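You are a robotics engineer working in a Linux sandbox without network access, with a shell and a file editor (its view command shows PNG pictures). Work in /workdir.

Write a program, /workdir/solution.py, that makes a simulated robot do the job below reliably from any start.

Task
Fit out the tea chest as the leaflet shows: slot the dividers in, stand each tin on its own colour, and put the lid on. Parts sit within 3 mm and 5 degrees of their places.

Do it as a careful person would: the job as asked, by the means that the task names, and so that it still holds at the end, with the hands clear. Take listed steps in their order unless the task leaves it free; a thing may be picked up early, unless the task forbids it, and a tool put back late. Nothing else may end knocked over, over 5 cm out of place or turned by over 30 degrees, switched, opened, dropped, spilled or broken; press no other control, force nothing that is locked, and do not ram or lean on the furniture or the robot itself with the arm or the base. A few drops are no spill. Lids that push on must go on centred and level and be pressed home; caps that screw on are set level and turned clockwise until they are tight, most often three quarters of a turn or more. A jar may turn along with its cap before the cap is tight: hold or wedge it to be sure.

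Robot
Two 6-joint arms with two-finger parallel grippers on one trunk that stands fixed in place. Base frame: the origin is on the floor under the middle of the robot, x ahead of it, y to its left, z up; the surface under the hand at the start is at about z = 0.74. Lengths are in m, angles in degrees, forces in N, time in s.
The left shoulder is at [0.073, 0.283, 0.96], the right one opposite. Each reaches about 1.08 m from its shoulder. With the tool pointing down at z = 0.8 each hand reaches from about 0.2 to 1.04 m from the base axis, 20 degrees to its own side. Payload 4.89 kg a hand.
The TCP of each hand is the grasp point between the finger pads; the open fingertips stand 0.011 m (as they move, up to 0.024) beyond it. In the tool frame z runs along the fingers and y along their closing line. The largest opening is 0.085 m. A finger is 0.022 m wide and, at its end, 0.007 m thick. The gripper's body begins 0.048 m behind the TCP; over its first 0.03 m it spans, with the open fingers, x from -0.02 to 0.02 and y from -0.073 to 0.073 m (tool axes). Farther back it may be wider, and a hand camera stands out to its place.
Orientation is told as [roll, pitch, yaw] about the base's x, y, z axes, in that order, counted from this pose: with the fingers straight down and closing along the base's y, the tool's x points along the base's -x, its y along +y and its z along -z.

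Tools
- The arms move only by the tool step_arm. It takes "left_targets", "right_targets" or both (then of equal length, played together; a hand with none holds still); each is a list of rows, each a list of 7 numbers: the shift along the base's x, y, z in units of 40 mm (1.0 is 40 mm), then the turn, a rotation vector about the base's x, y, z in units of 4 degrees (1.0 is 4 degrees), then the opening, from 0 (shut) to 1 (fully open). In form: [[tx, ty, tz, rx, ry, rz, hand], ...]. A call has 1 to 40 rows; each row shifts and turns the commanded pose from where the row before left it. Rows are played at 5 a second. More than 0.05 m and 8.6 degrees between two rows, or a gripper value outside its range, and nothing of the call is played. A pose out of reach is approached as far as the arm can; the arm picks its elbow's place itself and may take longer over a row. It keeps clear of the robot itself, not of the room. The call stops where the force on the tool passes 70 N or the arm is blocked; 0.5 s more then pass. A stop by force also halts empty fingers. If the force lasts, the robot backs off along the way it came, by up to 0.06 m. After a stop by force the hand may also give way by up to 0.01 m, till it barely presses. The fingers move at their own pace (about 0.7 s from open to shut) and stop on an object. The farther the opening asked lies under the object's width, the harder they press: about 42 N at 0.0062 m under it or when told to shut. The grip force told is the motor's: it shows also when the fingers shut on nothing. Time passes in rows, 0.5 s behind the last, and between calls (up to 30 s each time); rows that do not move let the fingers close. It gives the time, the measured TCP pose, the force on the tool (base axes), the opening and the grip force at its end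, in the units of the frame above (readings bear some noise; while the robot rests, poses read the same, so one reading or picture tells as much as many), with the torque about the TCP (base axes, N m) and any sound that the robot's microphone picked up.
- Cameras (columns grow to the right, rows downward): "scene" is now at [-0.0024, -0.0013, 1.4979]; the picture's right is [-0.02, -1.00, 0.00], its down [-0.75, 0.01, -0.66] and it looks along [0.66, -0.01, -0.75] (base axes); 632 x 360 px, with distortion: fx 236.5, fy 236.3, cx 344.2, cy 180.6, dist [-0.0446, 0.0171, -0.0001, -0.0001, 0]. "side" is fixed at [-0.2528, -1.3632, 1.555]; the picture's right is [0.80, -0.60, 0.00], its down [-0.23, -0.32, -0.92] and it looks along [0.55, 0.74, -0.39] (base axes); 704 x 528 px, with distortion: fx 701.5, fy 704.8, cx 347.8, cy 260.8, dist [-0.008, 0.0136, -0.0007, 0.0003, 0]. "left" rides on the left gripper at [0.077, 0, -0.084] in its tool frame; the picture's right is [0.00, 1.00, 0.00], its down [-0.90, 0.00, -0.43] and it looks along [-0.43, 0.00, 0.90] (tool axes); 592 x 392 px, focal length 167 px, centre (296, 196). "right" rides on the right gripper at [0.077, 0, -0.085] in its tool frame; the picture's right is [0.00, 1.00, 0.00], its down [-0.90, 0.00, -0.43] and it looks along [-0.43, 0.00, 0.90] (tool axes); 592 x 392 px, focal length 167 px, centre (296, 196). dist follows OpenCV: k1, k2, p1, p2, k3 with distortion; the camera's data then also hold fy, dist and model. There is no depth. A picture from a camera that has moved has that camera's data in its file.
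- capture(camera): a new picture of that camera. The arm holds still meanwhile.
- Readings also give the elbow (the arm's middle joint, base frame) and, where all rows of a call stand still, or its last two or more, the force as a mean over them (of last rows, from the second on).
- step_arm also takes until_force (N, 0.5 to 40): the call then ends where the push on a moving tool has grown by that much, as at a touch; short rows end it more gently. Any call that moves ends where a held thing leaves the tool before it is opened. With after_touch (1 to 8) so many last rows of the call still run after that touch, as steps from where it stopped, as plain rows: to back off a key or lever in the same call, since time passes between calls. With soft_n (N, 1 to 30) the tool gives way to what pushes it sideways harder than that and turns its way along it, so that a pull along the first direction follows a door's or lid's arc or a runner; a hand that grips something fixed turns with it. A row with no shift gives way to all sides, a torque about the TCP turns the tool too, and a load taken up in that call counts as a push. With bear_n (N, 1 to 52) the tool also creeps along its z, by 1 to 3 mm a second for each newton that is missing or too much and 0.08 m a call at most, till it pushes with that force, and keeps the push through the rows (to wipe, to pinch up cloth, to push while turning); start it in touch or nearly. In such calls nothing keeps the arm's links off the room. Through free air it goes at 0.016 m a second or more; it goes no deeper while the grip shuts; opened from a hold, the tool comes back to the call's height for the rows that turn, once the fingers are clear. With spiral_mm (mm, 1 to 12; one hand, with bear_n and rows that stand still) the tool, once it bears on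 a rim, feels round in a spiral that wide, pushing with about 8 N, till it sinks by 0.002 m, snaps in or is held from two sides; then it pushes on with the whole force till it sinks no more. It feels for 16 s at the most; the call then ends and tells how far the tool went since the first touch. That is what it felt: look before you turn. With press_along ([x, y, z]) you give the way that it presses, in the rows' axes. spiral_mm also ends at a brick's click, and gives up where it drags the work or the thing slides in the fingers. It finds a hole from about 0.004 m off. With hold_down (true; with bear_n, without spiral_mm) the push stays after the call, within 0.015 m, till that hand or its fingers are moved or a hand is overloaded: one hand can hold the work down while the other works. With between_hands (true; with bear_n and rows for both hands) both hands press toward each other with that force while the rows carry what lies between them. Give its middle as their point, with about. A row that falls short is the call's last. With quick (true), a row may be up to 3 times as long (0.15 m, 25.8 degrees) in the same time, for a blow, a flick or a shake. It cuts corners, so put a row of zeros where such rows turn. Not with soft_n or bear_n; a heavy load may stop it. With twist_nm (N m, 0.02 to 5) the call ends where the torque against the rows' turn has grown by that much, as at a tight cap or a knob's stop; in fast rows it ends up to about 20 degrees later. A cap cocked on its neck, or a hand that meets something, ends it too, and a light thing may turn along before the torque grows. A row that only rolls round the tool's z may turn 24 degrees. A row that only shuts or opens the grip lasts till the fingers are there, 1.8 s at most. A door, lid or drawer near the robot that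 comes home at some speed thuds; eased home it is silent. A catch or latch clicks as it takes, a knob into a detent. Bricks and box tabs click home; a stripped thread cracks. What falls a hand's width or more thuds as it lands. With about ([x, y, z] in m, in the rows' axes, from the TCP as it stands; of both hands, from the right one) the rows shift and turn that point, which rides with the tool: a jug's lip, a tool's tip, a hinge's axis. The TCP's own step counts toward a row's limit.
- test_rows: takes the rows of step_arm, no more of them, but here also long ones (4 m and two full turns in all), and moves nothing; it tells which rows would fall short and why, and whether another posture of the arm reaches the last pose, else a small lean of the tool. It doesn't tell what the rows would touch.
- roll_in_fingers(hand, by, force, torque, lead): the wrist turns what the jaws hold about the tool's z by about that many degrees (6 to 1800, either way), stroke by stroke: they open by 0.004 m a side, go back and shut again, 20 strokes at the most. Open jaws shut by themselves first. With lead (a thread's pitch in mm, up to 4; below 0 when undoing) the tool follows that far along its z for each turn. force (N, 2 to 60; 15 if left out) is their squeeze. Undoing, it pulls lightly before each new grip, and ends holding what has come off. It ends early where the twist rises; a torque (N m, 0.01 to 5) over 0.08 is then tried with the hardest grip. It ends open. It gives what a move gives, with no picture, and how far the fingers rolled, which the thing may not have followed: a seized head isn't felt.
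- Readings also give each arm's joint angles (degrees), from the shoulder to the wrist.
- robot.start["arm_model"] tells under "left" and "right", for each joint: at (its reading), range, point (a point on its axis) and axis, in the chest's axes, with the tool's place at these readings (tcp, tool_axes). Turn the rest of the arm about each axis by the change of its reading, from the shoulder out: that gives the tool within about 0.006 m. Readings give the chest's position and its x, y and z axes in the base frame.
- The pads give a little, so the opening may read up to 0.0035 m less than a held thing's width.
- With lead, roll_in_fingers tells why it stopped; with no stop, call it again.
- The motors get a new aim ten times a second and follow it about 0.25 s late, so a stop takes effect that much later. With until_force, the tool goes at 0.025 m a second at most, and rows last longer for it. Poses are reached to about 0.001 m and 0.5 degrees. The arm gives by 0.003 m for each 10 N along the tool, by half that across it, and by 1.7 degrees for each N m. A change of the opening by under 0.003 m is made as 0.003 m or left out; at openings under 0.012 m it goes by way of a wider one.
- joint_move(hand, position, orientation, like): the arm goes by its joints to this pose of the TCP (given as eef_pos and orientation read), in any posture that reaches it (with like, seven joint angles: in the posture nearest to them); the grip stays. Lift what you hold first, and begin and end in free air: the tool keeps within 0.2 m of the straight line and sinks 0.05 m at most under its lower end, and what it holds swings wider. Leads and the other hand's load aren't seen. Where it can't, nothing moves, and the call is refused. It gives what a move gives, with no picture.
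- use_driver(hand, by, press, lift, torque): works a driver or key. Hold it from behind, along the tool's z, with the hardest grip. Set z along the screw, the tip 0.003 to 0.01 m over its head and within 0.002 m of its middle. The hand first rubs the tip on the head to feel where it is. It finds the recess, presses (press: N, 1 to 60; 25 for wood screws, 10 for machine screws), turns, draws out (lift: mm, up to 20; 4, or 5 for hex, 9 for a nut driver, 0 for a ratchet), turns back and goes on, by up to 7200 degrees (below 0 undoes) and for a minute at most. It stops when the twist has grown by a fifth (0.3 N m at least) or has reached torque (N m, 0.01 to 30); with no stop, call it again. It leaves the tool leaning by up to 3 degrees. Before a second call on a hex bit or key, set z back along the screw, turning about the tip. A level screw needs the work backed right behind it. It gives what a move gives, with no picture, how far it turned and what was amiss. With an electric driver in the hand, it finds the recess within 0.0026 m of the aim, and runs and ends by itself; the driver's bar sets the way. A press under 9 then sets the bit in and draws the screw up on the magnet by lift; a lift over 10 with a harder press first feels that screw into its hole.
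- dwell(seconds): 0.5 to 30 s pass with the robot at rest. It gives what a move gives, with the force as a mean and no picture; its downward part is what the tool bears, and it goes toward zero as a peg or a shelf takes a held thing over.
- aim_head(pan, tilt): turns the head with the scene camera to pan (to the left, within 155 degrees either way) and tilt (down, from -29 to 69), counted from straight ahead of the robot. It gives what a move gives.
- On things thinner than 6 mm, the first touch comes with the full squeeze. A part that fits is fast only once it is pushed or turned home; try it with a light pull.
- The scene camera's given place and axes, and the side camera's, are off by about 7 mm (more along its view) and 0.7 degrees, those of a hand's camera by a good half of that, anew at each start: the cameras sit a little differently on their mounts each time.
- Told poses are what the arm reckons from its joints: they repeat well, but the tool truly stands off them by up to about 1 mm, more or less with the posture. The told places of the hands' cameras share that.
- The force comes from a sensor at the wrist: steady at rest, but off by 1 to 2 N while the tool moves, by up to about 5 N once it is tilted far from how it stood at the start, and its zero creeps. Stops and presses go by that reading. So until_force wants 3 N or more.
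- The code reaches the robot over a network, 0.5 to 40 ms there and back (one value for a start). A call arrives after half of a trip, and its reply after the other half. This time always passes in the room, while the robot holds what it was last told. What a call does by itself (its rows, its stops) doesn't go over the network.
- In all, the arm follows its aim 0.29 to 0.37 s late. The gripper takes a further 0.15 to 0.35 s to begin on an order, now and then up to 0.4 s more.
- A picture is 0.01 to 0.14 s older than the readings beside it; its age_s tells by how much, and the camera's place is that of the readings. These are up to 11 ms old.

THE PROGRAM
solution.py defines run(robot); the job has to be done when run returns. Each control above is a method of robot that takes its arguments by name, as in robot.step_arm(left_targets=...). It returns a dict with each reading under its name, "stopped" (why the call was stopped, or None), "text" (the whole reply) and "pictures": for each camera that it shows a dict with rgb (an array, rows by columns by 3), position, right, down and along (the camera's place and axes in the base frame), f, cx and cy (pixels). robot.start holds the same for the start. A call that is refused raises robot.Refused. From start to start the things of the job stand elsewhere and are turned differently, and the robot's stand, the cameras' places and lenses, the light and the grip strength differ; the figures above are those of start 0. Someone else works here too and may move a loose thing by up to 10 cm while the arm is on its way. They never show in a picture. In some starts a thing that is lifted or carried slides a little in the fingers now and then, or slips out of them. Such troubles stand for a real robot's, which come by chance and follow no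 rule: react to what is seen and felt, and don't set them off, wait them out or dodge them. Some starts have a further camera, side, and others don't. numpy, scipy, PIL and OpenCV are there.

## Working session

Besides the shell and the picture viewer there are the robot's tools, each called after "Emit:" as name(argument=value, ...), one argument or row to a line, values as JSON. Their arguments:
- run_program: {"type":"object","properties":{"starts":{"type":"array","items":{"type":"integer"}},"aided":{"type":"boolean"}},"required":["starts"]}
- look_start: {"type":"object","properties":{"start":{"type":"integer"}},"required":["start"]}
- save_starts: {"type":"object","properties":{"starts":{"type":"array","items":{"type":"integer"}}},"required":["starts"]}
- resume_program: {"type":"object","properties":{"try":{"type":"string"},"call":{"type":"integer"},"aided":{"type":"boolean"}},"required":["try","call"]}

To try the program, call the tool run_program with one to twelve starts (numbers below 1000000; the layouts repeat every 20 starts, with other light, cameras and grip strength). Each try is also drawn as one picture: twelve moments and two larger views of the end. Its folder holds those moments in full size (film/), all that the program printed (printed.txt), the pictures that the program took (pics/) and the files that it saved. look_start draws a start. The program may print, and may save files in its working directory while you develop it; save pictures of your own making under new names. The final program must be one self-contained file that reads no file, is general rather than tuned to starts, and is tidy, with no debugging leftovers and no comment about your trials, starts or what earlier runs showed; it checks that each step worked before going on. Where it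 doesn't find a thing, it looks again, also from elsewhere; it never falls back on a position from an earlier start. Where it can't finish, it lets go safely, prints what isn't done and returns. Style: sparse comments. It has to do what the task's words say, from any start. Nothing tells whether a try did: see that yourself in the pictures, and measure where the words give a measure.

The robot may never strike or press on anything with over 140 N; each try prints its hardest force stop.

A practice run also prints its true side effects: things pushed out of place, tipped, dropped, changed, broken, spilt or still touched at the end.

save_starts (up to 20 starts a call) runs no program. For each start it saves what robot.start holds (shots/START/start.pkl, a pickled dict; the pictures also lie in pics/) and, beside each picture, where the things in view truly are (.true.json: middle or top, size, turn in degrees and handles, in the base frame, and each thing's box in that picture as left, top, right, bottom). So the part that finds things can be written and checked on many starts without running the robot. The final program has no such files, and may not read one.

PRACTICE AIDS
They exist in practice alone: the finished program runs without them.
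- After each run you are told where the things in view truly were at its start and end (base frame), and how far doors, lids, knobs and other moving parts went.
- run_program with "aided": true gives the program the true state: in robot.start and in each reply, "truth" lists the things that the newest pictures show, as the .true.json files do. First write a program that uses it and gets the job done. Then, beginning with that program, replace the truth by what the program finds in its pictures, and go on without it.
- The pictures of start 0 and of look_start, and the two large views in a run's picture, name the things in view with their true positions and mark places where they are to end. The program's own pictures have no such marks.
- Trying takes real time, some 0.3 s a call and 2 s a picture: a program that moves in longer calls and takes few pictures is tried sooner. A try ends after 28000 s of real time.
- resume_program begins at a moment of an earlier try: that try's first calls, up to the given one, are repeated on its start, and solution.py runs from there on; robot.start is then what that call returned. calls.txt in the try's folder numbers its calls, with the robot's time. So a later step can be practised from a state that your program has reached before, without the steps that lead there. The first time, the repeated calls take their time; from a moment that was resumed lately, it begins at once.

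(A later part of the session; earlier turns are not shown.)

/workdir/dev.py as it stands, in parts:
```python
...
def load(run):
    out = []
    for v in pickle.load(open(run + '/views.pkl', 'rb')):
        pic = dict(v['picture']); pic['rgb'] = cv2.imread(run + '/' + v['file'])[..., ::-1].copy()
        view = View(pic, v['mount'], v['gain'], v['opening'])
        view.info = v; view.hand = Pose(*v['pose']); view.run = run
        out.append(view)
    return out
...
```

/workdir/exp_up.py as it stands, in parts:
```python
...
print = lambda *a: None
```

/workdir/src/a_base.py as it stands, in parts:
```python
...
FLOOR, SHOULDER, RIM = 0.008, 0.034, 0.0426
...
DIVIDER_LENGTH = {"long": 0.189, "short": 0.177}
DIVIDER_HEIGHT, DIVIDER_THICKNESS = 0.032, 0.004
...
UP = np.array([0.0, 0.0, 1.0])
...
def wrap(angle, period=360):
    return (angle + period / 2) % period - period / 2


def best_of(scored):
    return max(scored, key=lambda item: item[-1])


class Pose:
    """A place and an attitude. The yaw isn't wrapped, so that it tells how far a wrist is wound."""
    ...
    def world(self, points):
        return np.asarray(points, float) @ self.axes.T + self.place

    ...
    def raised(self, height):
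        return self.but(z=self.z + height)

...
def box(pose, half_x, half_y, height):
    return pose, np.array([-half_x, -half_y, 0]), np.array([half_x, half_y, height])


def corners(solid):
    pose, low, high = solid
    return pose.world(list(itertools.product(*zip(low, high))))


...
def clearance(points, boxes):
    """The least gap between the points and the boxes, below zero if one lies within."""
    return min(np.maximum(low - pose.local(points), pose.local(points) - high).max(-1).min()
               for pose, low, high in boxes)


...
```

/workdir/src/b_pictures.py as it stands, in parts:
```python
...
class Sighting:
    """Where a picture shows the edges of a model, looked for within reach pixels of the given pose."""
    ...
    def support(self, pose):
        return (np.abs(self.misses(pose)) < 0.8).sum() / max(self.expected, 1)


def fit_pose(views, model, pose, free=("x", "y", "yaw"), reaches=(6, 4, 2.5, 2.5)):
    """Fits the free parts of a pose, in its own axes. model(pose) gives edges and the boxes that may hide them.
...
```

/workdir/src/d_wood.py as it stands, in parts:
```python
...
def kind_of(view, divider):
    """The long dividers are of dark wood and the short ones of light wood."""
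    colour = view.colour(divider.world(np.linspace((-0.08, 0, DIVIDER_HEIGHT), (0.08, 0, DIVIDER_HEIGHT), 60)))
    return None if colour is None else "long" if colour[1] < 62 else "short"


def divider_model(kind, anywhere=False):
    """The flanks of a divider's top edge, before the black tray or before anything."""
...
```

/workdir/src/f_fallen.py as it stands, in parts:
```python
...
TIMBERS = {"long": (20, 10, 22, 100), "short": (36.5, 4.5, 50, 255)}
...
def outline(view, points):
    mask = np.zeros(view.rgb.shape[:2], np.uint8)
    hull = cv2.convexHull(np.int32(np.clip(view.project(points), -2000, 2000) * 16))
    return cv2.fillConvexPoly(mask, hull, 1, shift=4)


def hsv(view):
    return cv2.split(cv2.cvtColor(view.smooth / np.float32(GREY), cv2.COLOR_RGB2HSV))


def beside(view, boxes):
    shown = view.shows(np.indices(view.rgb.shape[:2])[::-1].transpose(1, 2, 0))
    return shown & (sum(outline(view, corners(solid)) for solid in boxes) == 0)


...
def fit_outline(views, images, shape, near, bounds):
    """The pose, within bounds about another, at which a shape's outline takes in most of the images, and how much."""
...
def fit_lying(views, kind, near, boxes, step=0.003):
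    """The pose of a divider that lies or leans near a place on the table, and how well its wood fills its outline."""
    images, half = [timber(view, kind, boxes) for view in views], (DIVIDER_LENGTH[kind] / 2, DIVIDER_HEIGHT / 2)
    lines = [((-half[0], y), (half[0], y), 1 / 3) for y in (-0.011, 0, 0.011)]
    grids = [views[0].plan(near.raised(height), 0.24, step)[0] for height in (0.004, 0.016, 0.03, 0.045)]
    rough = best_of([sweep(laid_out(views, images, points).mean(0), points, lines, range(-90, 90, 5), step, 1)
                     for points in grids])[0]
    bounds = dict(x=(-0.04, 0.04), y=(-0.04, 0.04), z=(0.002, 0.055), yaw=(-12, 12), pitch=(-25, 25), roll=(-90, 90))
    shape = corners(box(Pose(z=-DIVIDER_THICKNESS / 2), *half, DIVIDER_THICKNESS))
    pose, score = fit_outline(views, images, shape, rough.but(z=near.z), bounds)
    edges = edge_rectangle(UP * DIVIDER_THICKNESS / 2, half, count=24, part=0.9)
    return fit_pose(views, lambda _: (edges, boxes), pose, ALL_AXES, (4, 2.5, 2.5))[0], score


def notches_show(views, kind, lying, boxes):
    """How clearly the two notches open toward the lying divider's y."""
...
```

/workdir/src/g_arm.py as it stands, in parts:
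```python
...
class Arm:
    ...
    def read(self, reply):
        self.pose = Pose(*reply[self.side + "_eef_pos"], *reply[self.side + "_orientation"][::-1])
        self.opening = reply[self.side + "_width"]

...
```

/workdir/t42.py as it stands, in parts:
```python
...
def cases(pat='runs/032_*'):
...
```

View /workdir/v/up0.png

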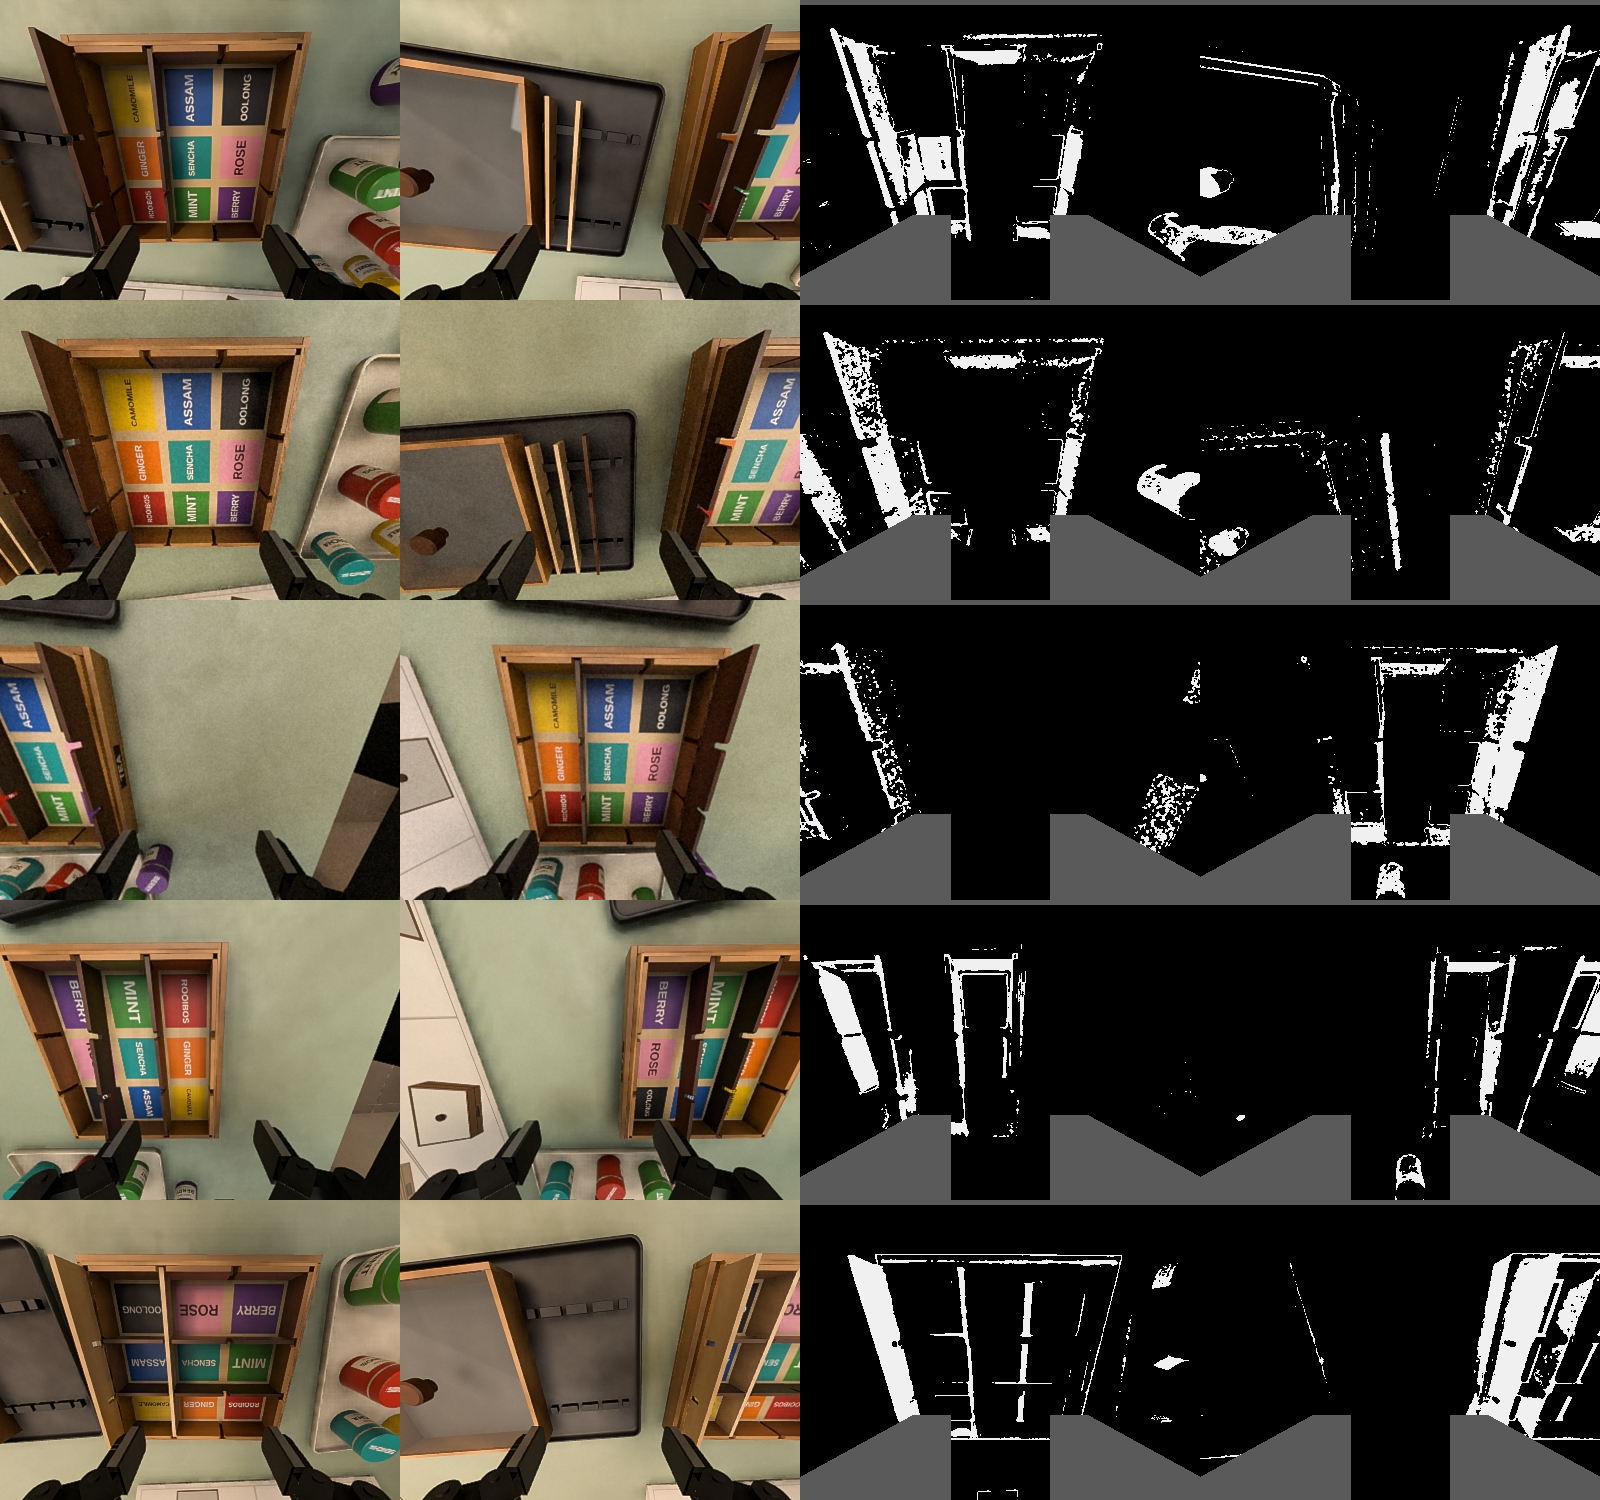

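```bash
cd /workdir; cat > t44.py <<'E'
from t42 import *
def timber2(view, kind, boxes):
    hue, saturation, value = hsv(view)
    usual, spread, darkest, brightest = TIMBERS[kind]
    wood = (np.abs(hue - usual) < spread) & (saturation > 0.15) & (value > darkest) & (value < brightest)
    if kind=='long': wood |= (np.abs(wrap(hue - 18)) < 16) & (saturation > 0.35) & (value < 45)
    return np.float32(np.where(wood, 1, -0.6) * beside(view, boxes))
for c in cases():
    V=c['views'][:3]; kind=c['kind']; h=c['hand']
    if len(V)<3: V=V[:1]
    half=(DIVIDER_LENGTH[kind]/2,.016)
    shape = corners(box(Pose(z=-DIVIDER_THICKNESS / 2), *half, DIVIDER_THICKNESS))
    print(c['run'][9:],kind,len(V),'true',c['t']['centre'],c['t']['yaw'],c['t']['tilt'])
    for T in (timber,timber2):
        p,s=fit_outline(V,[T(v,kind,c['boxes']) for v in V],shape,Pose(h.x,h.y,.74,wrap(h.yaw,180),0,90),dict(x=(-.04,.04),y=(-.04,.04),z=(.02,.065),yaw=(-15,15),pitch=(-14,14)))
        foot=Pose(*p.place,p.yaw,p.pitch)*Pose(z=-.016)
        q,sup=fit_pose(V,divider_model(kind,True),foot,('y','z','yaw','pitch'))
        print('   ',p,round(s,2),q*Pose(z=.016),round(sup,2))
    for g in (Pose(z=RIM),Pose(z=.026,pitch=-11),Pose(z=.026,pitch=11)):
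        q,sup=fit_pose(V,divider_model(kind,True),Pose(h.x,h.y,.74,wrap(h.yaw,180))*g,('y','z','yaw','pitch'))
        print('        ',q*Pose(z=.016),round(sup,2))
E
python3 t44.py
```

```text
start0 long 3 true [0.625, -0.103, 0.799] 8.0 0
    <622.0 -92.2 798.6 | 18.4 -3.4 90.0> 0.28 <621.5 -95.2 804.1 | 15.8 -6.7 0.2> 0.18
    <626.0 -97.8 804.5 | 11.2 -4.7 90.0> 0.75 <627.6 -100.8 800.3 | 9.6 -2.1 0.1> 0.38
         <625.3 -103.1 797.8 | 8.1 -0.1 -0.0> 0.89
         <621.8 -103.7 779.9 | 8.1 -14.3 0.0> 0.13
         <628.9 -102.8 774.5 | 8.1 18.6 -0.0> 0.18
start1 long 1 true [0.74, 0.083, 0.799] 90.0 0
    <764.9 69.3 767.2 | 93.9 -4.5 90.0> 0.85 <737.0 65.3 801.7 | 92.2 -2.6 0.1> 0.94
    <763.9 72.8 768.5 | 89.3 0.8 90.0> 1.22 <737.4 72.7 801.3 | 91.5 -1.9 -0.0> 0.92
         <734.1 86.7 804.9 | 92.7 -3.3 1.0> 0.93
         <757.1 78.0 757.2 | 103.1 -33.5 -4.9> 0.26
         <654.0 69.1 889.6 | 152.5 -44.9 -11.3> 0.22
start2 long 3 true [0.631, -0.086, 0.799] -8.0 0
    <628.1 -91.7 789.9 | -7.6 -1.6 90.0> 0.17 <628.3 -90.8 791.1 | -7.3 -1.0 -0.0> 0.13
    <630.7 -87.1 798.0 | -7.5 -2.8 90.0> 0.63 <631.7 -85.9 797.9 | -8.1 -0.1 0.0> 0.6
         <630.9 -85.8 797.9 | -8.1 -0.1 0.0> 0.59
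         <625.9 -85.2 783.2 | -8.1 -16.7 0.0> 0.29
         <634.1 -86.5 778.9 | -8.5 13.7 -0.1> 0.23
start3 long 3 true [0.543, -0.008, 0.799] 90.0 0
    <543.0 -8.0 795.8 | 90.8 1.8 90.0> 0.28 <543.4 -8.4 798.5 | 89.8 -0.1 -0.0> 0.61
    <543.1 -7.9 795.8 | 90.8 1.9 90.0> 0.54 <543.4 -8.4 798.5 | 89.8 -0.1 -0.0> 0.6
         <545.3 -8.2 801.1 | 88.4 -2.0 0.0> 0.35
         <545.5 -11.7 781.3 | 88.4 -14.9 0.2> 0.26
         <545.8 -3.7 782.8 | 88.3 13.2 -0.2> 0.23
start4 long 3 true [0.57, -0.002, 0.781] 87.0 11
    <573.3 38.5 785.7 | 85.9 -11.0 90.0> 0.11 <572.1 38.1 788.4 | 86.8 -10.9 -0.2> 0.76
    <569.3 -12.0 776.7 | 86.2 -11.2 90.0> 0.29 <569.2 -12.3 778.7 | 86.8 -10.8 -0.1> 0.78
         <569.1 -1.4 804.8 | 86.5 -0.1 0.0> 0.51
         <569.7 -4.1 780.3 | 86.8 -10.8 0.0> 0.77
         <569.9 -0.1 785.5 | 86.6 2.8 -0.0> 0.28
start5 long 3 true [0.708, 0.048, 0.799] -77.0 0
    <703.8 54.1 764.0 | -74.5 -1.8 90.0> 0.05 <704.5 54.2 762.7 | -76.2 -1.4 0.1> 0.41
    <708.6 46.2 796.9 | -72.3 6.3 90.0> 0.59 <708.0 46.4 799.9 | -74.0 3.7 -0.2> 0.31
         <708.4 48.6 798.7 | -76.9 -0.1 -0.0> 0.5
         <704.8 52.2 783.2 | -76.4 -14.8 -0.1> 0.23
         <707.1 44.7 782.1 | -78.3 12.1 -0.3> 0.26
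start6 long 3 true [0.781, 0.012, 0.742] -80.0 90
    <765.5 9.5 764.3 | -90.4 -13.6 90.0> 0.77 <765.4 10.9 768.6 | -90.1 -14.9 -0.1> 0.24
    <765.5 10.3 763.8 | -90.5 -13.1 90.0> 0.77 <764.3 12.0 768.8 | -90.7 -14.9 0.0> 0.23
         <723.9 5.7 799.0 | -84.6 2.8 0.0> 0.33
         <724.3 10.8 784.8 | -85.0 -12.7 0.1> 0.34
         <725.0 3.7 780.6 | -84.5 11.2 0.0> 0.33
start8 long 3 true [0.613, 0.028, 0.768] 83.0 90
    <611.9 28.7 768.4 | 84.0 13.8 90.0> 0.6 <613.5 29.1 773.4 | 82.8 11.4 -0.3> 0.08
    <612.9 37.6 766.5 | 84.0 13.5 90.0> 0.6 <614.8 38.0 771.8 | 82.3 10.9 -0.4> 0.17
         <615.3 18.1 802.5 | 83.5 0.0 -0.0> 0.3
         <614.2 18.6 779.5 | 83.1 0.0 0.1> 0.27
         <613.0 21.6 780.4 | 82.5 12.0 -0.2> 0.11
start9 short 3 true [0.645, -0.088, 0.799] -6.0 0
    <646.7 -88.9 797.5 | -5.7 0.4 90.0> 0.67 <646.6 -88.4 798.0 | -5.4 -0.2 0.0> 0.98
    <646.7 -88.9 797.5 | -5.7 0.4 90.0> 0.67 <646.6 -88.4 798.0 | -5.4 -0.2 0.0> 0.98
         <645.4 -88.3 798.0 | -5.4 -0.2 -0.0> 0.98
         <640.1 -87.6 782.1 | -5.4 -18.5 -0.1> 0.19
         <649.6 -88.0 778.9 | -4.9 16.3 0.2> 0.16
start10 long 1 true [0.741, 0.1, 0.799] 87.0 0
    <758.3 91.7 772.2 | 89.3 -3.0 90.0> 0.52 <679.4 134.9 876.3 | 14.1 52.7 10.3> 0.0
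    <764.2 88.9 763.8 | 88.8 -2.3 90.0> 0.75 <678.6 138.4 877.0 | 15.2 51.9 11.5> 0.88
         <745.9 133.4 786.3 | 178.0 -53.3 0.7> 0.96
         <747.8 94.2 771.0 | 96.9 -30.6 -1.0> 0.21
         <735.6 130.9 775.1 | 127.6 -33.2 2.1> 0.32
start11 long 3 true [0.485, 0.104, 0.769] 81.0 90
    <486.4 104.3 767.1 | 83.8 10.9 90.0> 1.02 <484.3 105.8 774.5 | 81.8 10.3 -0.4> 0.05
    <487.4 113.0 763.8 | 85.4 10.5 90.0> 1.04 <487.4 113.8 770.5 | 82.7 8.9 -0.5> 0.09
         <484.9 94.8 800.9 | 78.3 -0.2 -0.0> 0.22
         <483.3 94.1 777.9 | 77.4 -6.3 0.2> 0.17
         <485.3 97.8 778.3 | 79.5 13.1 0.2> 0.08
```

```bash
cd /workdir; ls runs/030_start100 runs/030_start100/pics | head -20; head -5 runs/030_start100/calls.txt | cut -c1-250; python3 - <<'E'
import glob,json,numpy as np
for r in sorted(glob.glob('runs/030_*')):
    fs=sorted(glob.glob(r+'/pics/*right.json'))
    P=[json.load(open(f)) for f in fs]
    k=[k for k in P[0] if 'pos' in k][0]
    print(r,len(fs),np.round(P[1][k],3),np.round(P[-1][k],3))
E
for r in 020_start1 020_start4 021_start5 021_start7 028_start13; do grep -m1 "out of reach" runs/$r/log.txt | cut -c1-260; done
```

```text
runs/030_start100:
calls.txt
film
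film.png
pics
printed.txt
solution.py

runs/030_start100/pics:
000_left.json
000_left.png
000_right.json
000_right.png
000_scene.json
000_scene.png
000_side.json
000_side.png
005_left.json
005_left.png
009_left.json
1 1.6 s step_arm
2 4.6 s step_arm
3 11.3 s step_arm
4 11.3 s capture
5 15.2 s step_arm
runs/030_start100 48 [0.505 0.009 0.96 ] [0.505 0.006 1.   ]
runs/030_start101 33 [0.59  0.081 0.96 ] [0.59  0.082 1.001]
runs/030_start102 33 [0.584 0.004 0.96 ] [0.583 0.004 1.   ]
runs/030_start103 33 [ 0.572 -0.01   0.961] [ 0.574 -0.01   1.001]
runs/030_start104 33 [ 0.543 -0.014  0.961] [ 0.543 -0.015  1.001]
runs/030_start105 34 [0.562 0.028 0.961] [0.56  0.026 1.001]
runs/030_start106 33 [0.575 0.    0.96 ] [ 0.576 -0.001  1.   ]
runs/030_start107 33 [0.624 0.092 0.961] [0.625 0.091 1.002]
runs/030_start108 33 [0.585 0.034 0.961] [0.585 0.033 1.001]
runs/030_start109 33 [0.596 0.007 0.96 ] [0.595 0.005 1.001]
   225 l 18r [0.79, -0.1298, 0.8666] [0.0, -0.2, 0.2] w 0.0851 0.0 F [0.1, -0.1, 0.7] [0.01, 0.03, 0.0] left hand out of reach, approached as far as the arm can: row 16 (row 16: joint 3 at its end (1 is at the shoulder); short by 0.004 m and 0.0 degrees) ERR -
   172 l 5r [0.5045, -0.2225, 0.8666] [0.2, 0.1, -89.9] w 0.0853 0.0 F [-0.1, 0.5, -1.2] [-0.06, 0.02, -0.01] left hand out of reach, approached as far as the arm can: row 3 (row 3: the arm would meet the other arm; short by 0.005 m and 0.0 degrees) ERR 4.5 2.
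   125 l 4r [0.4797, 0.2541, 0.8748] [0.5, -60.8, -25.2] w 0.0699 0.0 F [2.2, 0.1, 2.4] [0.21, 0.52, -0.16] left hand out of reach, approached as far as the arm can: row 4 (row 4: the arm would meet the robot's body; short by 0.015 m and 3.0 degrees) ERR 15.6 
   217 l 24r [0.1885, -0.1926, 0.8742] [-0.1, -0.1, -82.7] w 0.0562 0.1 F [0.7, 0.5, 0.1] [-0.08, 0.12, 0.01] left hand out of reach, approached as far as the arm can: row 21 (row 21: the arm would meet the other arm; short by 0.024 m and 3.0 degrees) ERR 28.5
   39 l 14r [0.6974, -0.2302, 0.8861] [0.0, -0.3, -76.8] w 0.0561 0.0 F [-0.5, 0.3, 0.6] [-0.04, -0.06, 0.0] left hand out of reach, approached as far as the arm can: row 11 (row 11: joint 3 at its end (1 is at the shoulder); short by 0.021 m and 6.0 degrees) 
```

```bash
cd /workdir; cat > t45.py <<'E'
from t42 import *
for c in cases():
    V=c['views'][:3]; kind=c['kind']; h=c['hand']
    if len(V)<3: continue
    print(c['run'][9:],kind,'true',c['t']['centre'],c['t']['yaw'],c['t']['tilt'])
    for off in (Pose(),Pose(.01,.012,0,4),Pose(-.015,-.012,0,3),Pose(0,0.02,0,-3)):
        t0=time.time()
        near=Pose(h.x,h.y,.74,wrap(h.yaw,180))*off
        G=[near*Pose(0,y,z,0,p) for y in (-.012,-.006,0,.006,.012) for z,p in ((RIM,0),(.028,-10),(.028,10),(.028,0),(.012,0))]
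        F=[fit_pose(V,divider_model(kind,True),g,('y','z','yaw','pitch')) for g in G]
        F=[f for f in F if clearance(f[0].world(UP*DIVIDER_HEIGHT),c['boxes'])>.004]
        q,sup=best_of(F)
        print('     ',q*Pose(z=.016),round(sup,2),[round(Sighting(v,divider_model(kind,True)(q)[0],q,2.5).support(q),2).item() for v in V],kind_of(V[2],q),'%.1fs'%(time.time()-t0))
E
python3 t45.py
```

```text
start0 long true [0.625, -0.103, 0.799] 8.0 0
      <625.3 -103.1 797.8 | 8.1 -0.1 -0.0> 0.89 [1.0, 0.89, 0.97] long 2.3s
      <636.1 -101.5 797.8 | 8.2 -0.1 0.1> 0.8 [0.93, 0.78, 0.89] long 3.0s
      <609.8 -105.3 797.8 | 8.1 -0.1 0.0> 0.81 [0.89, 0.81, 0.89] long 3.2s
      <622.7 -79.3 768.5 | 7.2 1.9 0.0> 0.36 [0.54, 0.44, 0.38] long 3.2s
start2 long true [0.631, -0.086, 0.799] -8.0 0
      <630.9 -85.8 797.9 | -8.1 -0.1 0.0> 0.59 [0.98, 0.98, 0.59] long 3.1s
      <646.1 -63.0 779.5 | -5.3 12.7 -0.3> 0.4 [0.43, 0.42, 0.45] short 4.2s
      <615.5 -84.5 797.8 | -5.1 0.4 0.0> 0.35 [0.35, 0.41, 0.35] long 3.7s
      <630.1 -71.5 783.9 | -12.0 -8.8 0.2> 0.36 [0.44, 0.43, 0.36] long 4.2s
start3 long true [0.543, -0.008, 0.799] 90.0 0
      <539.3 -7.6 798.4 | 89.8 -0.1 -0.0> 0.54 [0.63, 0.54, 0.55] long 4.0s
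      <542.6 3.0 799.4 | 90.9 -0.3 0.0> 0.47 [0.53, 0.47, 0.5] long 3.4s
      <568.8 -23.0 778.6 | 89.2 -5.5 0.5> 0.4 [0.4, 0.43, 0.42] short 3.6s
      <533.0 -10.0 784.4 | 84.5 -7.2 0.3> 0.37 [0.37, 0.97, 0.41] short 3.2s
start4 long true [0.57, -0.002, 0.781] 87.0 11
      <569.7 -3.8 780.3 | 86.8 -10.8 0.0> 0.8 [0.93, 1.0, 0.8] long 3.0s
      <570.2 6.7 782.4 | 86.9 -10.5 0.6> 0.56 [0.76, 0.94, 0.8] long 3.4s
      <568.0 -19.7 781.2 | 89.3 -11.2 0.1> 0.42 [0.45, 0.44, 0.47] short 3.6s
      <537.2 1.5 794.8 | 85.9 1.9 0.0> 0.45 [0.55, 0.42, 0.47] short 3.4s
start5 long true [0.708, 0.048, 0.799] -77.0 0
      <712.4 49.5 798.7 | -76.9 -0.1 0.0> 0.52 [0.61, 0.52, 0.77] long 3.2s
      <720.5 41.1 785.3 | -76.9 -0.2 0.0> 0.45 [0.55, 0.95, 0.45] short 3.4s
      <681.4 53.7 779.8 | -73.9 13.5 -0.0> 0.36 [0.3, 0.38, 0.38] short 3.6s
      <718.1 51.4 785.2 | -76.9 -0.1 -0.0> 0.48 [0.55, 0.97, 0.48] short 3.8s
start6 long true [0.781, 0.012, 0.742] -80.0 90
      <728.1 8.2 778.7 | -85.7 -7.8 0.1> 0.4 [0.38, 0.69, 0.41] long 3.5s
      <731.9 -3.4 775.9 | -83.0 -3.4 0.4> 0.53 [0.58, 0.71, 0.52] short 2.2s
      <699.0 18.4 774.0 | -84.0 0.7 -0.0> 0.43 [0.43, 0.64, 0.43] short 3.3s
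      <745.8 9.0 802.9 | -87.9 -1.6 0.0> 0.35 [0.43, 0.34, 0.33] short 3.6s
start8 long true [0.613, 0.028, 0.768] 83.0 90
      <594.6 22.2 756.3 | 83.5 7.9 -0.1> 0.33 [0.28, 0.42, 0.48] long 3.6s
      <590.5 30.9 766.2 | 88.8 2.7 -0.0> 0.38 [0.41, 0.37, 0.43] short 2.9s
      <632.2 3.5 766.9 | 83.8 7.0 -0.1> 0.28 [0.3, 0.31, 0.36] short 3.3s
      <594.3 22.0 756.0 | 83.0 7.2 -0.1> 0.36 [0.37, 0.43, 0.57] short 3.4s
start9 short true [0.645, -0.088, 0.799] -6.0 0
      <645.4 -88.3 798.0 | -5.4 -0.2 -0.0> 0.98 [1.0, 0.98, 1.0] short 2.5s
      <656.2 -89.3 798.0 | -5.4 -0.2 0.0> 0.95 [1.0, 0.98, 0.95] short 3.3s
      <629.9 -86.8 798.0 | -5.4 -0.2 0.0> 0.91 [0.92, 0.91, 0.91] short 3.1s
      <646.2 -78.3 784.6 | -9.7 0.8 0.0> 0.31 [0.41, 0.39, 0.26] long 3.3s
start11 long true [0.485, 0.104, 0.769] 81.0 90
      <499.3 94.0 758.4 | 79.5 8.6 -0.0> 0.28 [0.34, 0.46, 0.28] long 3.5s
      <465.2 108.2 769.2 | 82.2 -0.8 -0.0> 0.35 [0.39, 0.3, 0.39] long 3.3s
      <501.3 78.4 762.5 | 78.8 7.1 -0.0> 0.35 [0.35, 0.5, 0.36] short 3.2s
      <458.4 100.9 769.0 | 77.2 0.8 0.0> 0.35 [0.35, 0.38, 0.33] long 3.3s
```

```bash
cd /workdir; cat > t45.py <<'E'
from t42 import *
def timber2(view, kind, boxes):
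    hue, saturation, value = hsv(view)
    usual, spread, darkest, brightest = TIMBERS[kind]
    wood = (np.abs(hue - usual) < spread) & (saturation > 0.15) & (value > darkest) & (value < brightest)
    if kind=='long': wood |= (np.abs(wrap(hue - 18)) < 16) & (saturation > 0.35) & (value < 45)
    return np.float32(np.where(wood, 1, -0.6) * beside(view, boxes))
part=int(sys.argv[1])
for i,c in enumerate(cases()):
    V=c['views'][:3]; kind=c['kind']; h=c['hand']
    if len(V)<3 or i%2!=part: continue
    print(c['run'][9:],kind,'true',c['t']['centre'],c['t']['yaw'],c['t']['tilt'])
    I=[timber2(v,kind,c['boxes']) for v in V]; L=DIVIDER_LENGTH[kind]/2
    def fill(p,lo=0.012):
        pts=corners((p,np.array([-L,-.002,lo]),np.array([L,.002,.032])))
        M=[outline(v,pts) for v in V]
        return sum(cv2.sumElems(im*m)[0] for im,m in zip(I,M))/sum(m.sum() for m in M)
    for off in (Pose(),Pose(.01,.012,0,4),Pose(-.015,-.012,0,3),Pose(0,0.02,0,-3)):
        t0=time.time()
        near=Pose(h.x,h.y,.74,wrap(h.yaw,180))*off
        shape = corners(box(Pose(),L,.002,.032))
        p,s=fit_outline(V,I,shape,near.raised(.03),dict(x=(-.03,.03),y=(-.03,.03),z=(-.024,.016),yaw=(-10,10),pitch=(-13,13)))
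        G=[p*Pose(0,y,z,w,t) for y in (-.003,.003) for z in (-.004,.004) for w in (-3,3) for t in (-3,3)]+[near*Pose(0,0,z,0,p) for z,p in ((RIM,0),(.028,-10),(.028,10),(.012,0))]
        F=[fit_pose(V,divider_model(kind,True),g,('y','z','yaw','pitch')) for g in G]
        F=[(q,sup,fill(q),sup+fill(q)) for q,sup in F]
        q,sup,f,m=best_of(F)
        print('     ',p*Pose(z=.016),round(s,2),q*Pose(z=.016),'%.2f %.2f %.2f'%(sup,f,m),'%.1fs'%(time.time()-t0))
E
python3 t45.py 0 > v/a.txt & python3 t45.py 1 > v/b.txt; wait; cat v/a.txt v/b.txt
```

```text
start0 long true [0.625, -0.103, 0.799] 8.0 0
      <626.0 -97.1 801.8 | 11.2 -1.2 0.0> 0.4 <625.3 -103.1 797.8 | 8.1 -0.1 -0.0> 0.89 0.51 1.40 7.0s
      <625.8 -97.5 801.9 | 11.6 -1.8 -0.0> 0.42 <627.3 -102.8 797.8 | 8.1 -0.1 0.2> 0.91 0.52 1.43 6.2s
      <625.7 -97.5 801.8 | 11.4 -1.8 0.0> 0.34 <627.2 -102.8 797.8 | 8.1 -0.1 0.2> 0.91 0.52 1.42 6.9s
      <626.2 -97.9 802.0 | 11.0 -2.3 0.0> 0.39 <627.7 -102.7 797.8 | 8.1 -0.1 0.2> 0.89 0.52 1.41 6.2s
start2 long true [0.631, -0.086, 0.799] -8.0 0
      <631.1 -87.1 797.9 | -7.5 -2.7 -0.0> 0.32 <632.2 -86.0 798.0 | -8.1 -0.1 -0.1> 0.66 0.46 1.12 6.1s
      <630.8 -86.6 798.1 | -7.1 -2.8 0.0> 0.35 <631.3 -85.3 797.9 | -8.9 -1.9 0.0> 0.40 0.42 0.82 6.3s
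      <630.8 -86.6 798.0 | -7.1 -2.6 0.0> 0.28 <631.4 -84.0 795.0 | -6.7 -1.7 0.1> 0.42 0.43 0.85 6.0s
      <631.1 -87.1 798.0 | -7.5 -2.7 0.0> 0.34 <632.2 -86.0 798.0 | -7.9 -0.4 -0.1> 0.55 0.47 1.02 4.8s
start4 long true [0.57, -0.002, 0.781] 87.0 11
      <569.3 -12.4 776.8 | 86.2 -11.2 -0.0> 0.16 <569.7 -3.8 780.3 | 86.8 -10.8 0.0> 0.80 0.23 1.03 7.8s
      <569.3 -12.2 777.0 | 86.3 -11.1 0.0> 0.17 <569.2 -12.4 778.7 | 86.8 -10.8 -0.2> 0.78 0.23 1.01 6.0s
      <569.4 -12.0 777.0 | 86.2 -11.2 0.0> 0.15 <569.3 -12.2 778.7 | 86.8 -10.8 -0.2> 0.77 0.22 1.00 9.9s
      <569.7 -7.4 777.6 | 86.2 -11.3 -0.0> 0.14 <569.5 -7.3 779.6 | 86.8 -10.9 0.1> 0.80 0.23 1.02 9.1s
start6 long true [0.781, 0.012, 0.742] -80.0 90
      <730.3 -9.0 801.3 | -79.6 11.7 0.0> 0.16 <732.9 -8.5 808.7 | -74.8 7.2 0.8> 0.27 0.24 0.51 11.2s
      <768.3 8.7 761.8 | -89.1 -12.9 0.0> 0.54 <765.5 9.6 762.6 | -87.6 -14.5 -0.5> 0.30 0.44 0.73 9.8s
      <731.2 -9.7 801.7 | -79.0 10.4 0.0> 0.16 <730.9 -8.5 810.3 | -83.8 2.1 -0.7> 0.40 0.14 0.53 12.4s
      <775.3 5.9 762.0 | -85.2 -2.5 0.0> 0.45 <772.9 4.9 756.4 | -80.8 -0.1 -0.1> 0.26 0.53 0.79 12.2s
start9 short true [0.645, -0.088, 0.799] -6.0 0
      <646.8 -89.0 797.6 | -5.8 0.4 0.0> 0.36 <647.0 -88.5 798.0 | -5.4 -0.2 -0.1> 0.98 0.51 1.50 6.0s
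      <646.7 -88.9 797.7 | -5.8 0.5 0.0> 0.39 <646.9 -88.5 798.0 | -5.4 -0.2 -0.1> 0.98 0.51 1.50 6.9s
      <646.7 -88.8 797.7 | -5.9 0.6 0.0> 0.31 <646.8 -88.5 798.0 | -5.4 -0.2 -0.2> 0.98 0.51 1.49 6.2s
      <646.7 -88.9 797.6 | -5.8 0.4 -0.0> 0.38 <646.9 -88.4 798.0 | -5.4 -0.2 0.1> 0.98 0.51 1.50 5.9s
start11 long true [0.485, 0.104, 0.769] 81.0 90
      <487.2 108.2 766.7 | 87.2 10.0 0.0> 0.63 <482.2 110.4 766.4 | 84.0 15.7 -0.6> 0.07 0.73 0.79 10.4s
      <485.9 106.5 768.5 | 86.7 6.4 0.0> 0.63 <482.0 109.3 766.7 | 83.9 15.6 -0.4> 0.06 0.72 0.77 10.2s
      <486.4 107.6 765.3 | 86.1 12.0 -0.0> 0.47 <482.5 107.3 763.5 | 92.7 11.6 1.2> 0.16 0.63 0.79 5.7s
      <486.6 110.4 765.4 | 85.3 8.8 0.0> 0.51 <482.4 113.1 765.5 | 84.1 16.0 -0.1> 0.07 0.75 0.82 6.7s
start3 long true [0.543, -0.008, 0.799] 90.0 0
      <543.1 -7.6 795.6 | 90.8 2.0 -0.0> 0.29 <543.3 -7.9 798.5 | 89.8 -0.1 0.2> 0.65 0.40 1.04 6.8s
      <543.0 -8.1 795.9 | 90.8 1.7 0.0> 0.32 <543.3 -8.3 798.5 | 89.8 -0.1 0.2> 0.61 0.39 1.01 5.0s
      <543.0 -8.5 796.0 | 90.9 1.7 0.0> 0.26 <543.3 -8.7 798.5 | 89.9 -0.1 0.2> 0.58 0.39 0.97 5.7s
      <543.4 -7.3 796.1 | 90.6 1.6 0.0> 0.3 <543.3 -7.5 798.5 | 89.8 -0.1 0.2> 0.60 0.40 1.00 6.4s
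start5 long true [0.708, 0.048, 0.799] -77.0 0
      <708.8 47.0 796.3 | -71.5 7.2 0.0> 0.32 <708.4 48.6 798.7 | -76.9 -0.1 -0.0> 0.50 0.42 0.92 7.3s
      <708.5 46.7 797.1 | -72.3 6.1 0.0> 0.35 <706.3 47.5 796.3 | -75.4 1.8 -0.3> 0.49 0.38 0.87 7.2s
      <708.7 46.5 796.5 | -72.0 6.7 -0.0> 0.28 <706.4 47.4 796.3 | -75.4 1.8 -0.4> 0.49 0.38 0.87 6.6s
      <709.0 46.7 796.8 | -76.6 0.5 0.0> 0.32 <708.9 46.7 798.7 | -76.9 -0.2 0.1> 0.59 0.43 1.02 6.2s
start8 long true [0.613, 0.028, 0.768] 83.0 90
      <613.8 33.0 768.2 | 83.8 12.9 -0.0> 0.32 <608.8 32.7 769.0 | 89.5 10.7 1.1> 0.15 0.52 0.66 11.0s
      <612.6 33.3 768.2 | 84.7 12.8 0.0> 0.35 <611.6 32.0 770.0 | 80.4 7.9 -0.9> 0.16 0.48 0.64 9.8s
      <612.2 31.2 768.3 | 84.0 13.0 0.0> 0.28 <608.6 30.8 769.1 | 89.5 10.6 1.1> 0.12 0.51 0.64 10.1s
      <612.6 35.5 768.2 | 84.1 12.7 0.0> 0.34 <608.5 35.1 768.0 | 89.4 10.8 1.0> 0.11 0.54 0.65 11.8s
```

```bash
cd /workdir; python3 - <<'E'
import re
p='src/f_fallen.py'; s=open(p).read()
s=s.replace('''    wood = (np.abs(hue - usual) < spread) & (saturation > 0.15) & (value > darkest) & (value < brightest)
''','''    wood = (np.abs(hue - usual) < spread) & (saturation > 0.15) & (value > darkest) & (value < brightest)
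    if kind == "long":
        wood |= (np.abs(wrap(hue - usual)) < 17) & (saturation > 0.35) & (value < 45)
''')
s=s.replace("z=(0.002, 0.055), yaw=(-12, 12)","z=(0.002, 0.062), yaw=(-12, 12)")
open(p,'w').write(s)
E
cat > t46.py <<'E'
from t42 import *
part=int(sys.argv[1])
for i,c in enumerate(cases()):
    V=c['views'][:3]; kind=c['kind']; h=c['hand']
    if len(V)<3 or i%2!=part: continue
    V=V+[c['views'][3 if abs(wrap(h.yaw,180))<45 else 5]]
    near=Pose(h.x,h.y,.74,wrap(h.yaw,180))
    p,s=fit_lying(V,kind,near,c['boxes'])
    print(c['run'][9:],kind,'true',c['t']['centre'],c['t']['yaw'],c['t']['tilt'],p,round(s,2),[round(float(notches_show(V,kind,p*Pose(yaw=y),c['boxes'])),2) for y in (0,180)])
E
python3 t46.py 0 > v/a.txt & python3 t46.py 1 > v/b.txt; wait; cat v/a.txt v/b.txt;  python3 t36.py 0 > v/a.txt & python3 t36.py 1 > v/b.txt; wait; cat v/a.txt v/b.txt | grep long | cut -c1-150
```

```text
start0 long true [0.625, -0.103, 0.799] 8.0 0 <681.0 -79.3 746.5 | -1.3 14.2 15.8> 0.34 [0.1, 0.02]
start2 long true [0.631, -0.086, 0.799] -8.0 0 <630.2 -86.3 795.3 | -7.7 -0.3 -86.6> 0.37 [0.06, 0.48]
start4 long true [0.57, -0.002, 0.781] 87.0 11 <690.5 244.9 770.0 | 61.6 -7.1 -82.3> 0.03 [0.02, 0.0]
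start6 long true [0.781, 0.012, 0.742] -80.0 90 <781.2 9.9 740.6 | -80.8 -0.1 5.0> 0.73 [0.01, 0.25]
start9 short true [0.645, -0.088, 0.799] -6.0 0 <646.4 -88.3 798.2 | -5.6 0.1 -90.0> 0.37 [0.22, 0.01]
start11 long true [0.485, 0.104, 0.769] 81.0 90 <486.9 115.5 765.8 | 80.9 11.3 0.6> 0.83 [0.0, 0.0]
start3 long true [0.543, -0.008, 0.799] 90.0 0 <540.8 -7.6 797.7 | 89.3 0.5 -79.1> 0.33 [0.07, 0.34]
start5 long true [0.708, 0.048, 0.799] -77.0 0 <707.8 47.1 798.3 | -76.5 0.2 85.5> 0.31 [0.63, 0.13]
start8 long true [0.613, 0.028, 0.768] 83.0 90 <612.5 27.7 767.6 | 83.0 11.0 0.2> 0.54 [0.0, 0.72]
0 024_start8 long tilt 90 err <0.0 0.0 -0.0 | -0.0 0.0 0.0> score 1.04 sup 0.95 notch 0.65 0.01  5s 
8 024_start13 long tilt 90 err <-0.0 -0.0 0.0 | -0.0 0.0 0.0> score 0.54 sup 0.86 notch 0.67 0.01  6s 
12 024_start16 long tilt 0 err None score 0.49 sup 0.66 notch 0.16 0.40  7s <587.9 -200.6 768.2 | -6.3 -1.9 -91.7>
24 022_start1 long tilt 70 err <0.1 -0.0 -0.1 | 0.1 0.2 -0.5> score 0.80 sup 0.89 notch 0.75 0.01  8s 
26 022_start3 long tilt 68 err <0.1 -0.1 0.0 | 0.1 0.1 0.6> score 0.74 sup 0.80 notch 0.45 0.03  6s 
28 022_start5 long tilt 73 err <0.0 -0.0 0.0 | -0.0 -0.0 0.0> score 0.84 sup 0.93 notch 0.47 0.01  6s 
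30 022_start7 long tilt 75 err <0.0 -0.0 0.0 | 0.0 0.0 0.1> score 0.83 sup 0.91 notch 0.40 0.01  7s 
13 024_start16 long tilt 89 err <0.0 0.0 -0.0 | 0.0 0.0 -0.1> score 0.78 sup 0.86 notch 0.45 0.00  5s 
23 022_start0 long tilt 7 err None score 0.37 sup 0.67 notch 0.49 0.05  8s <669.7 -198.1 759.9 | -1.0 -3.7 84.9>
25 022_start2 long tilt 90 err <-0.0 -0.0 0.0 | -0.0 0.0 0.3> score 0.77 sup 0.78 notch 0.19 0.02  7s 
27 022_start4 long tilt 87 err <-0.0 0.0 0.0 | 0.0 -0.0 -0.0> score 0.57 sup 0.91 notch 0.53 0.00  6s 
29 022_start6 long tilt 90 err <0.0 -0.0 0.0 | -0.0 0.0 -0.1> score 0.90 sup 0.93 notch 0.69 0.01  5s 
```

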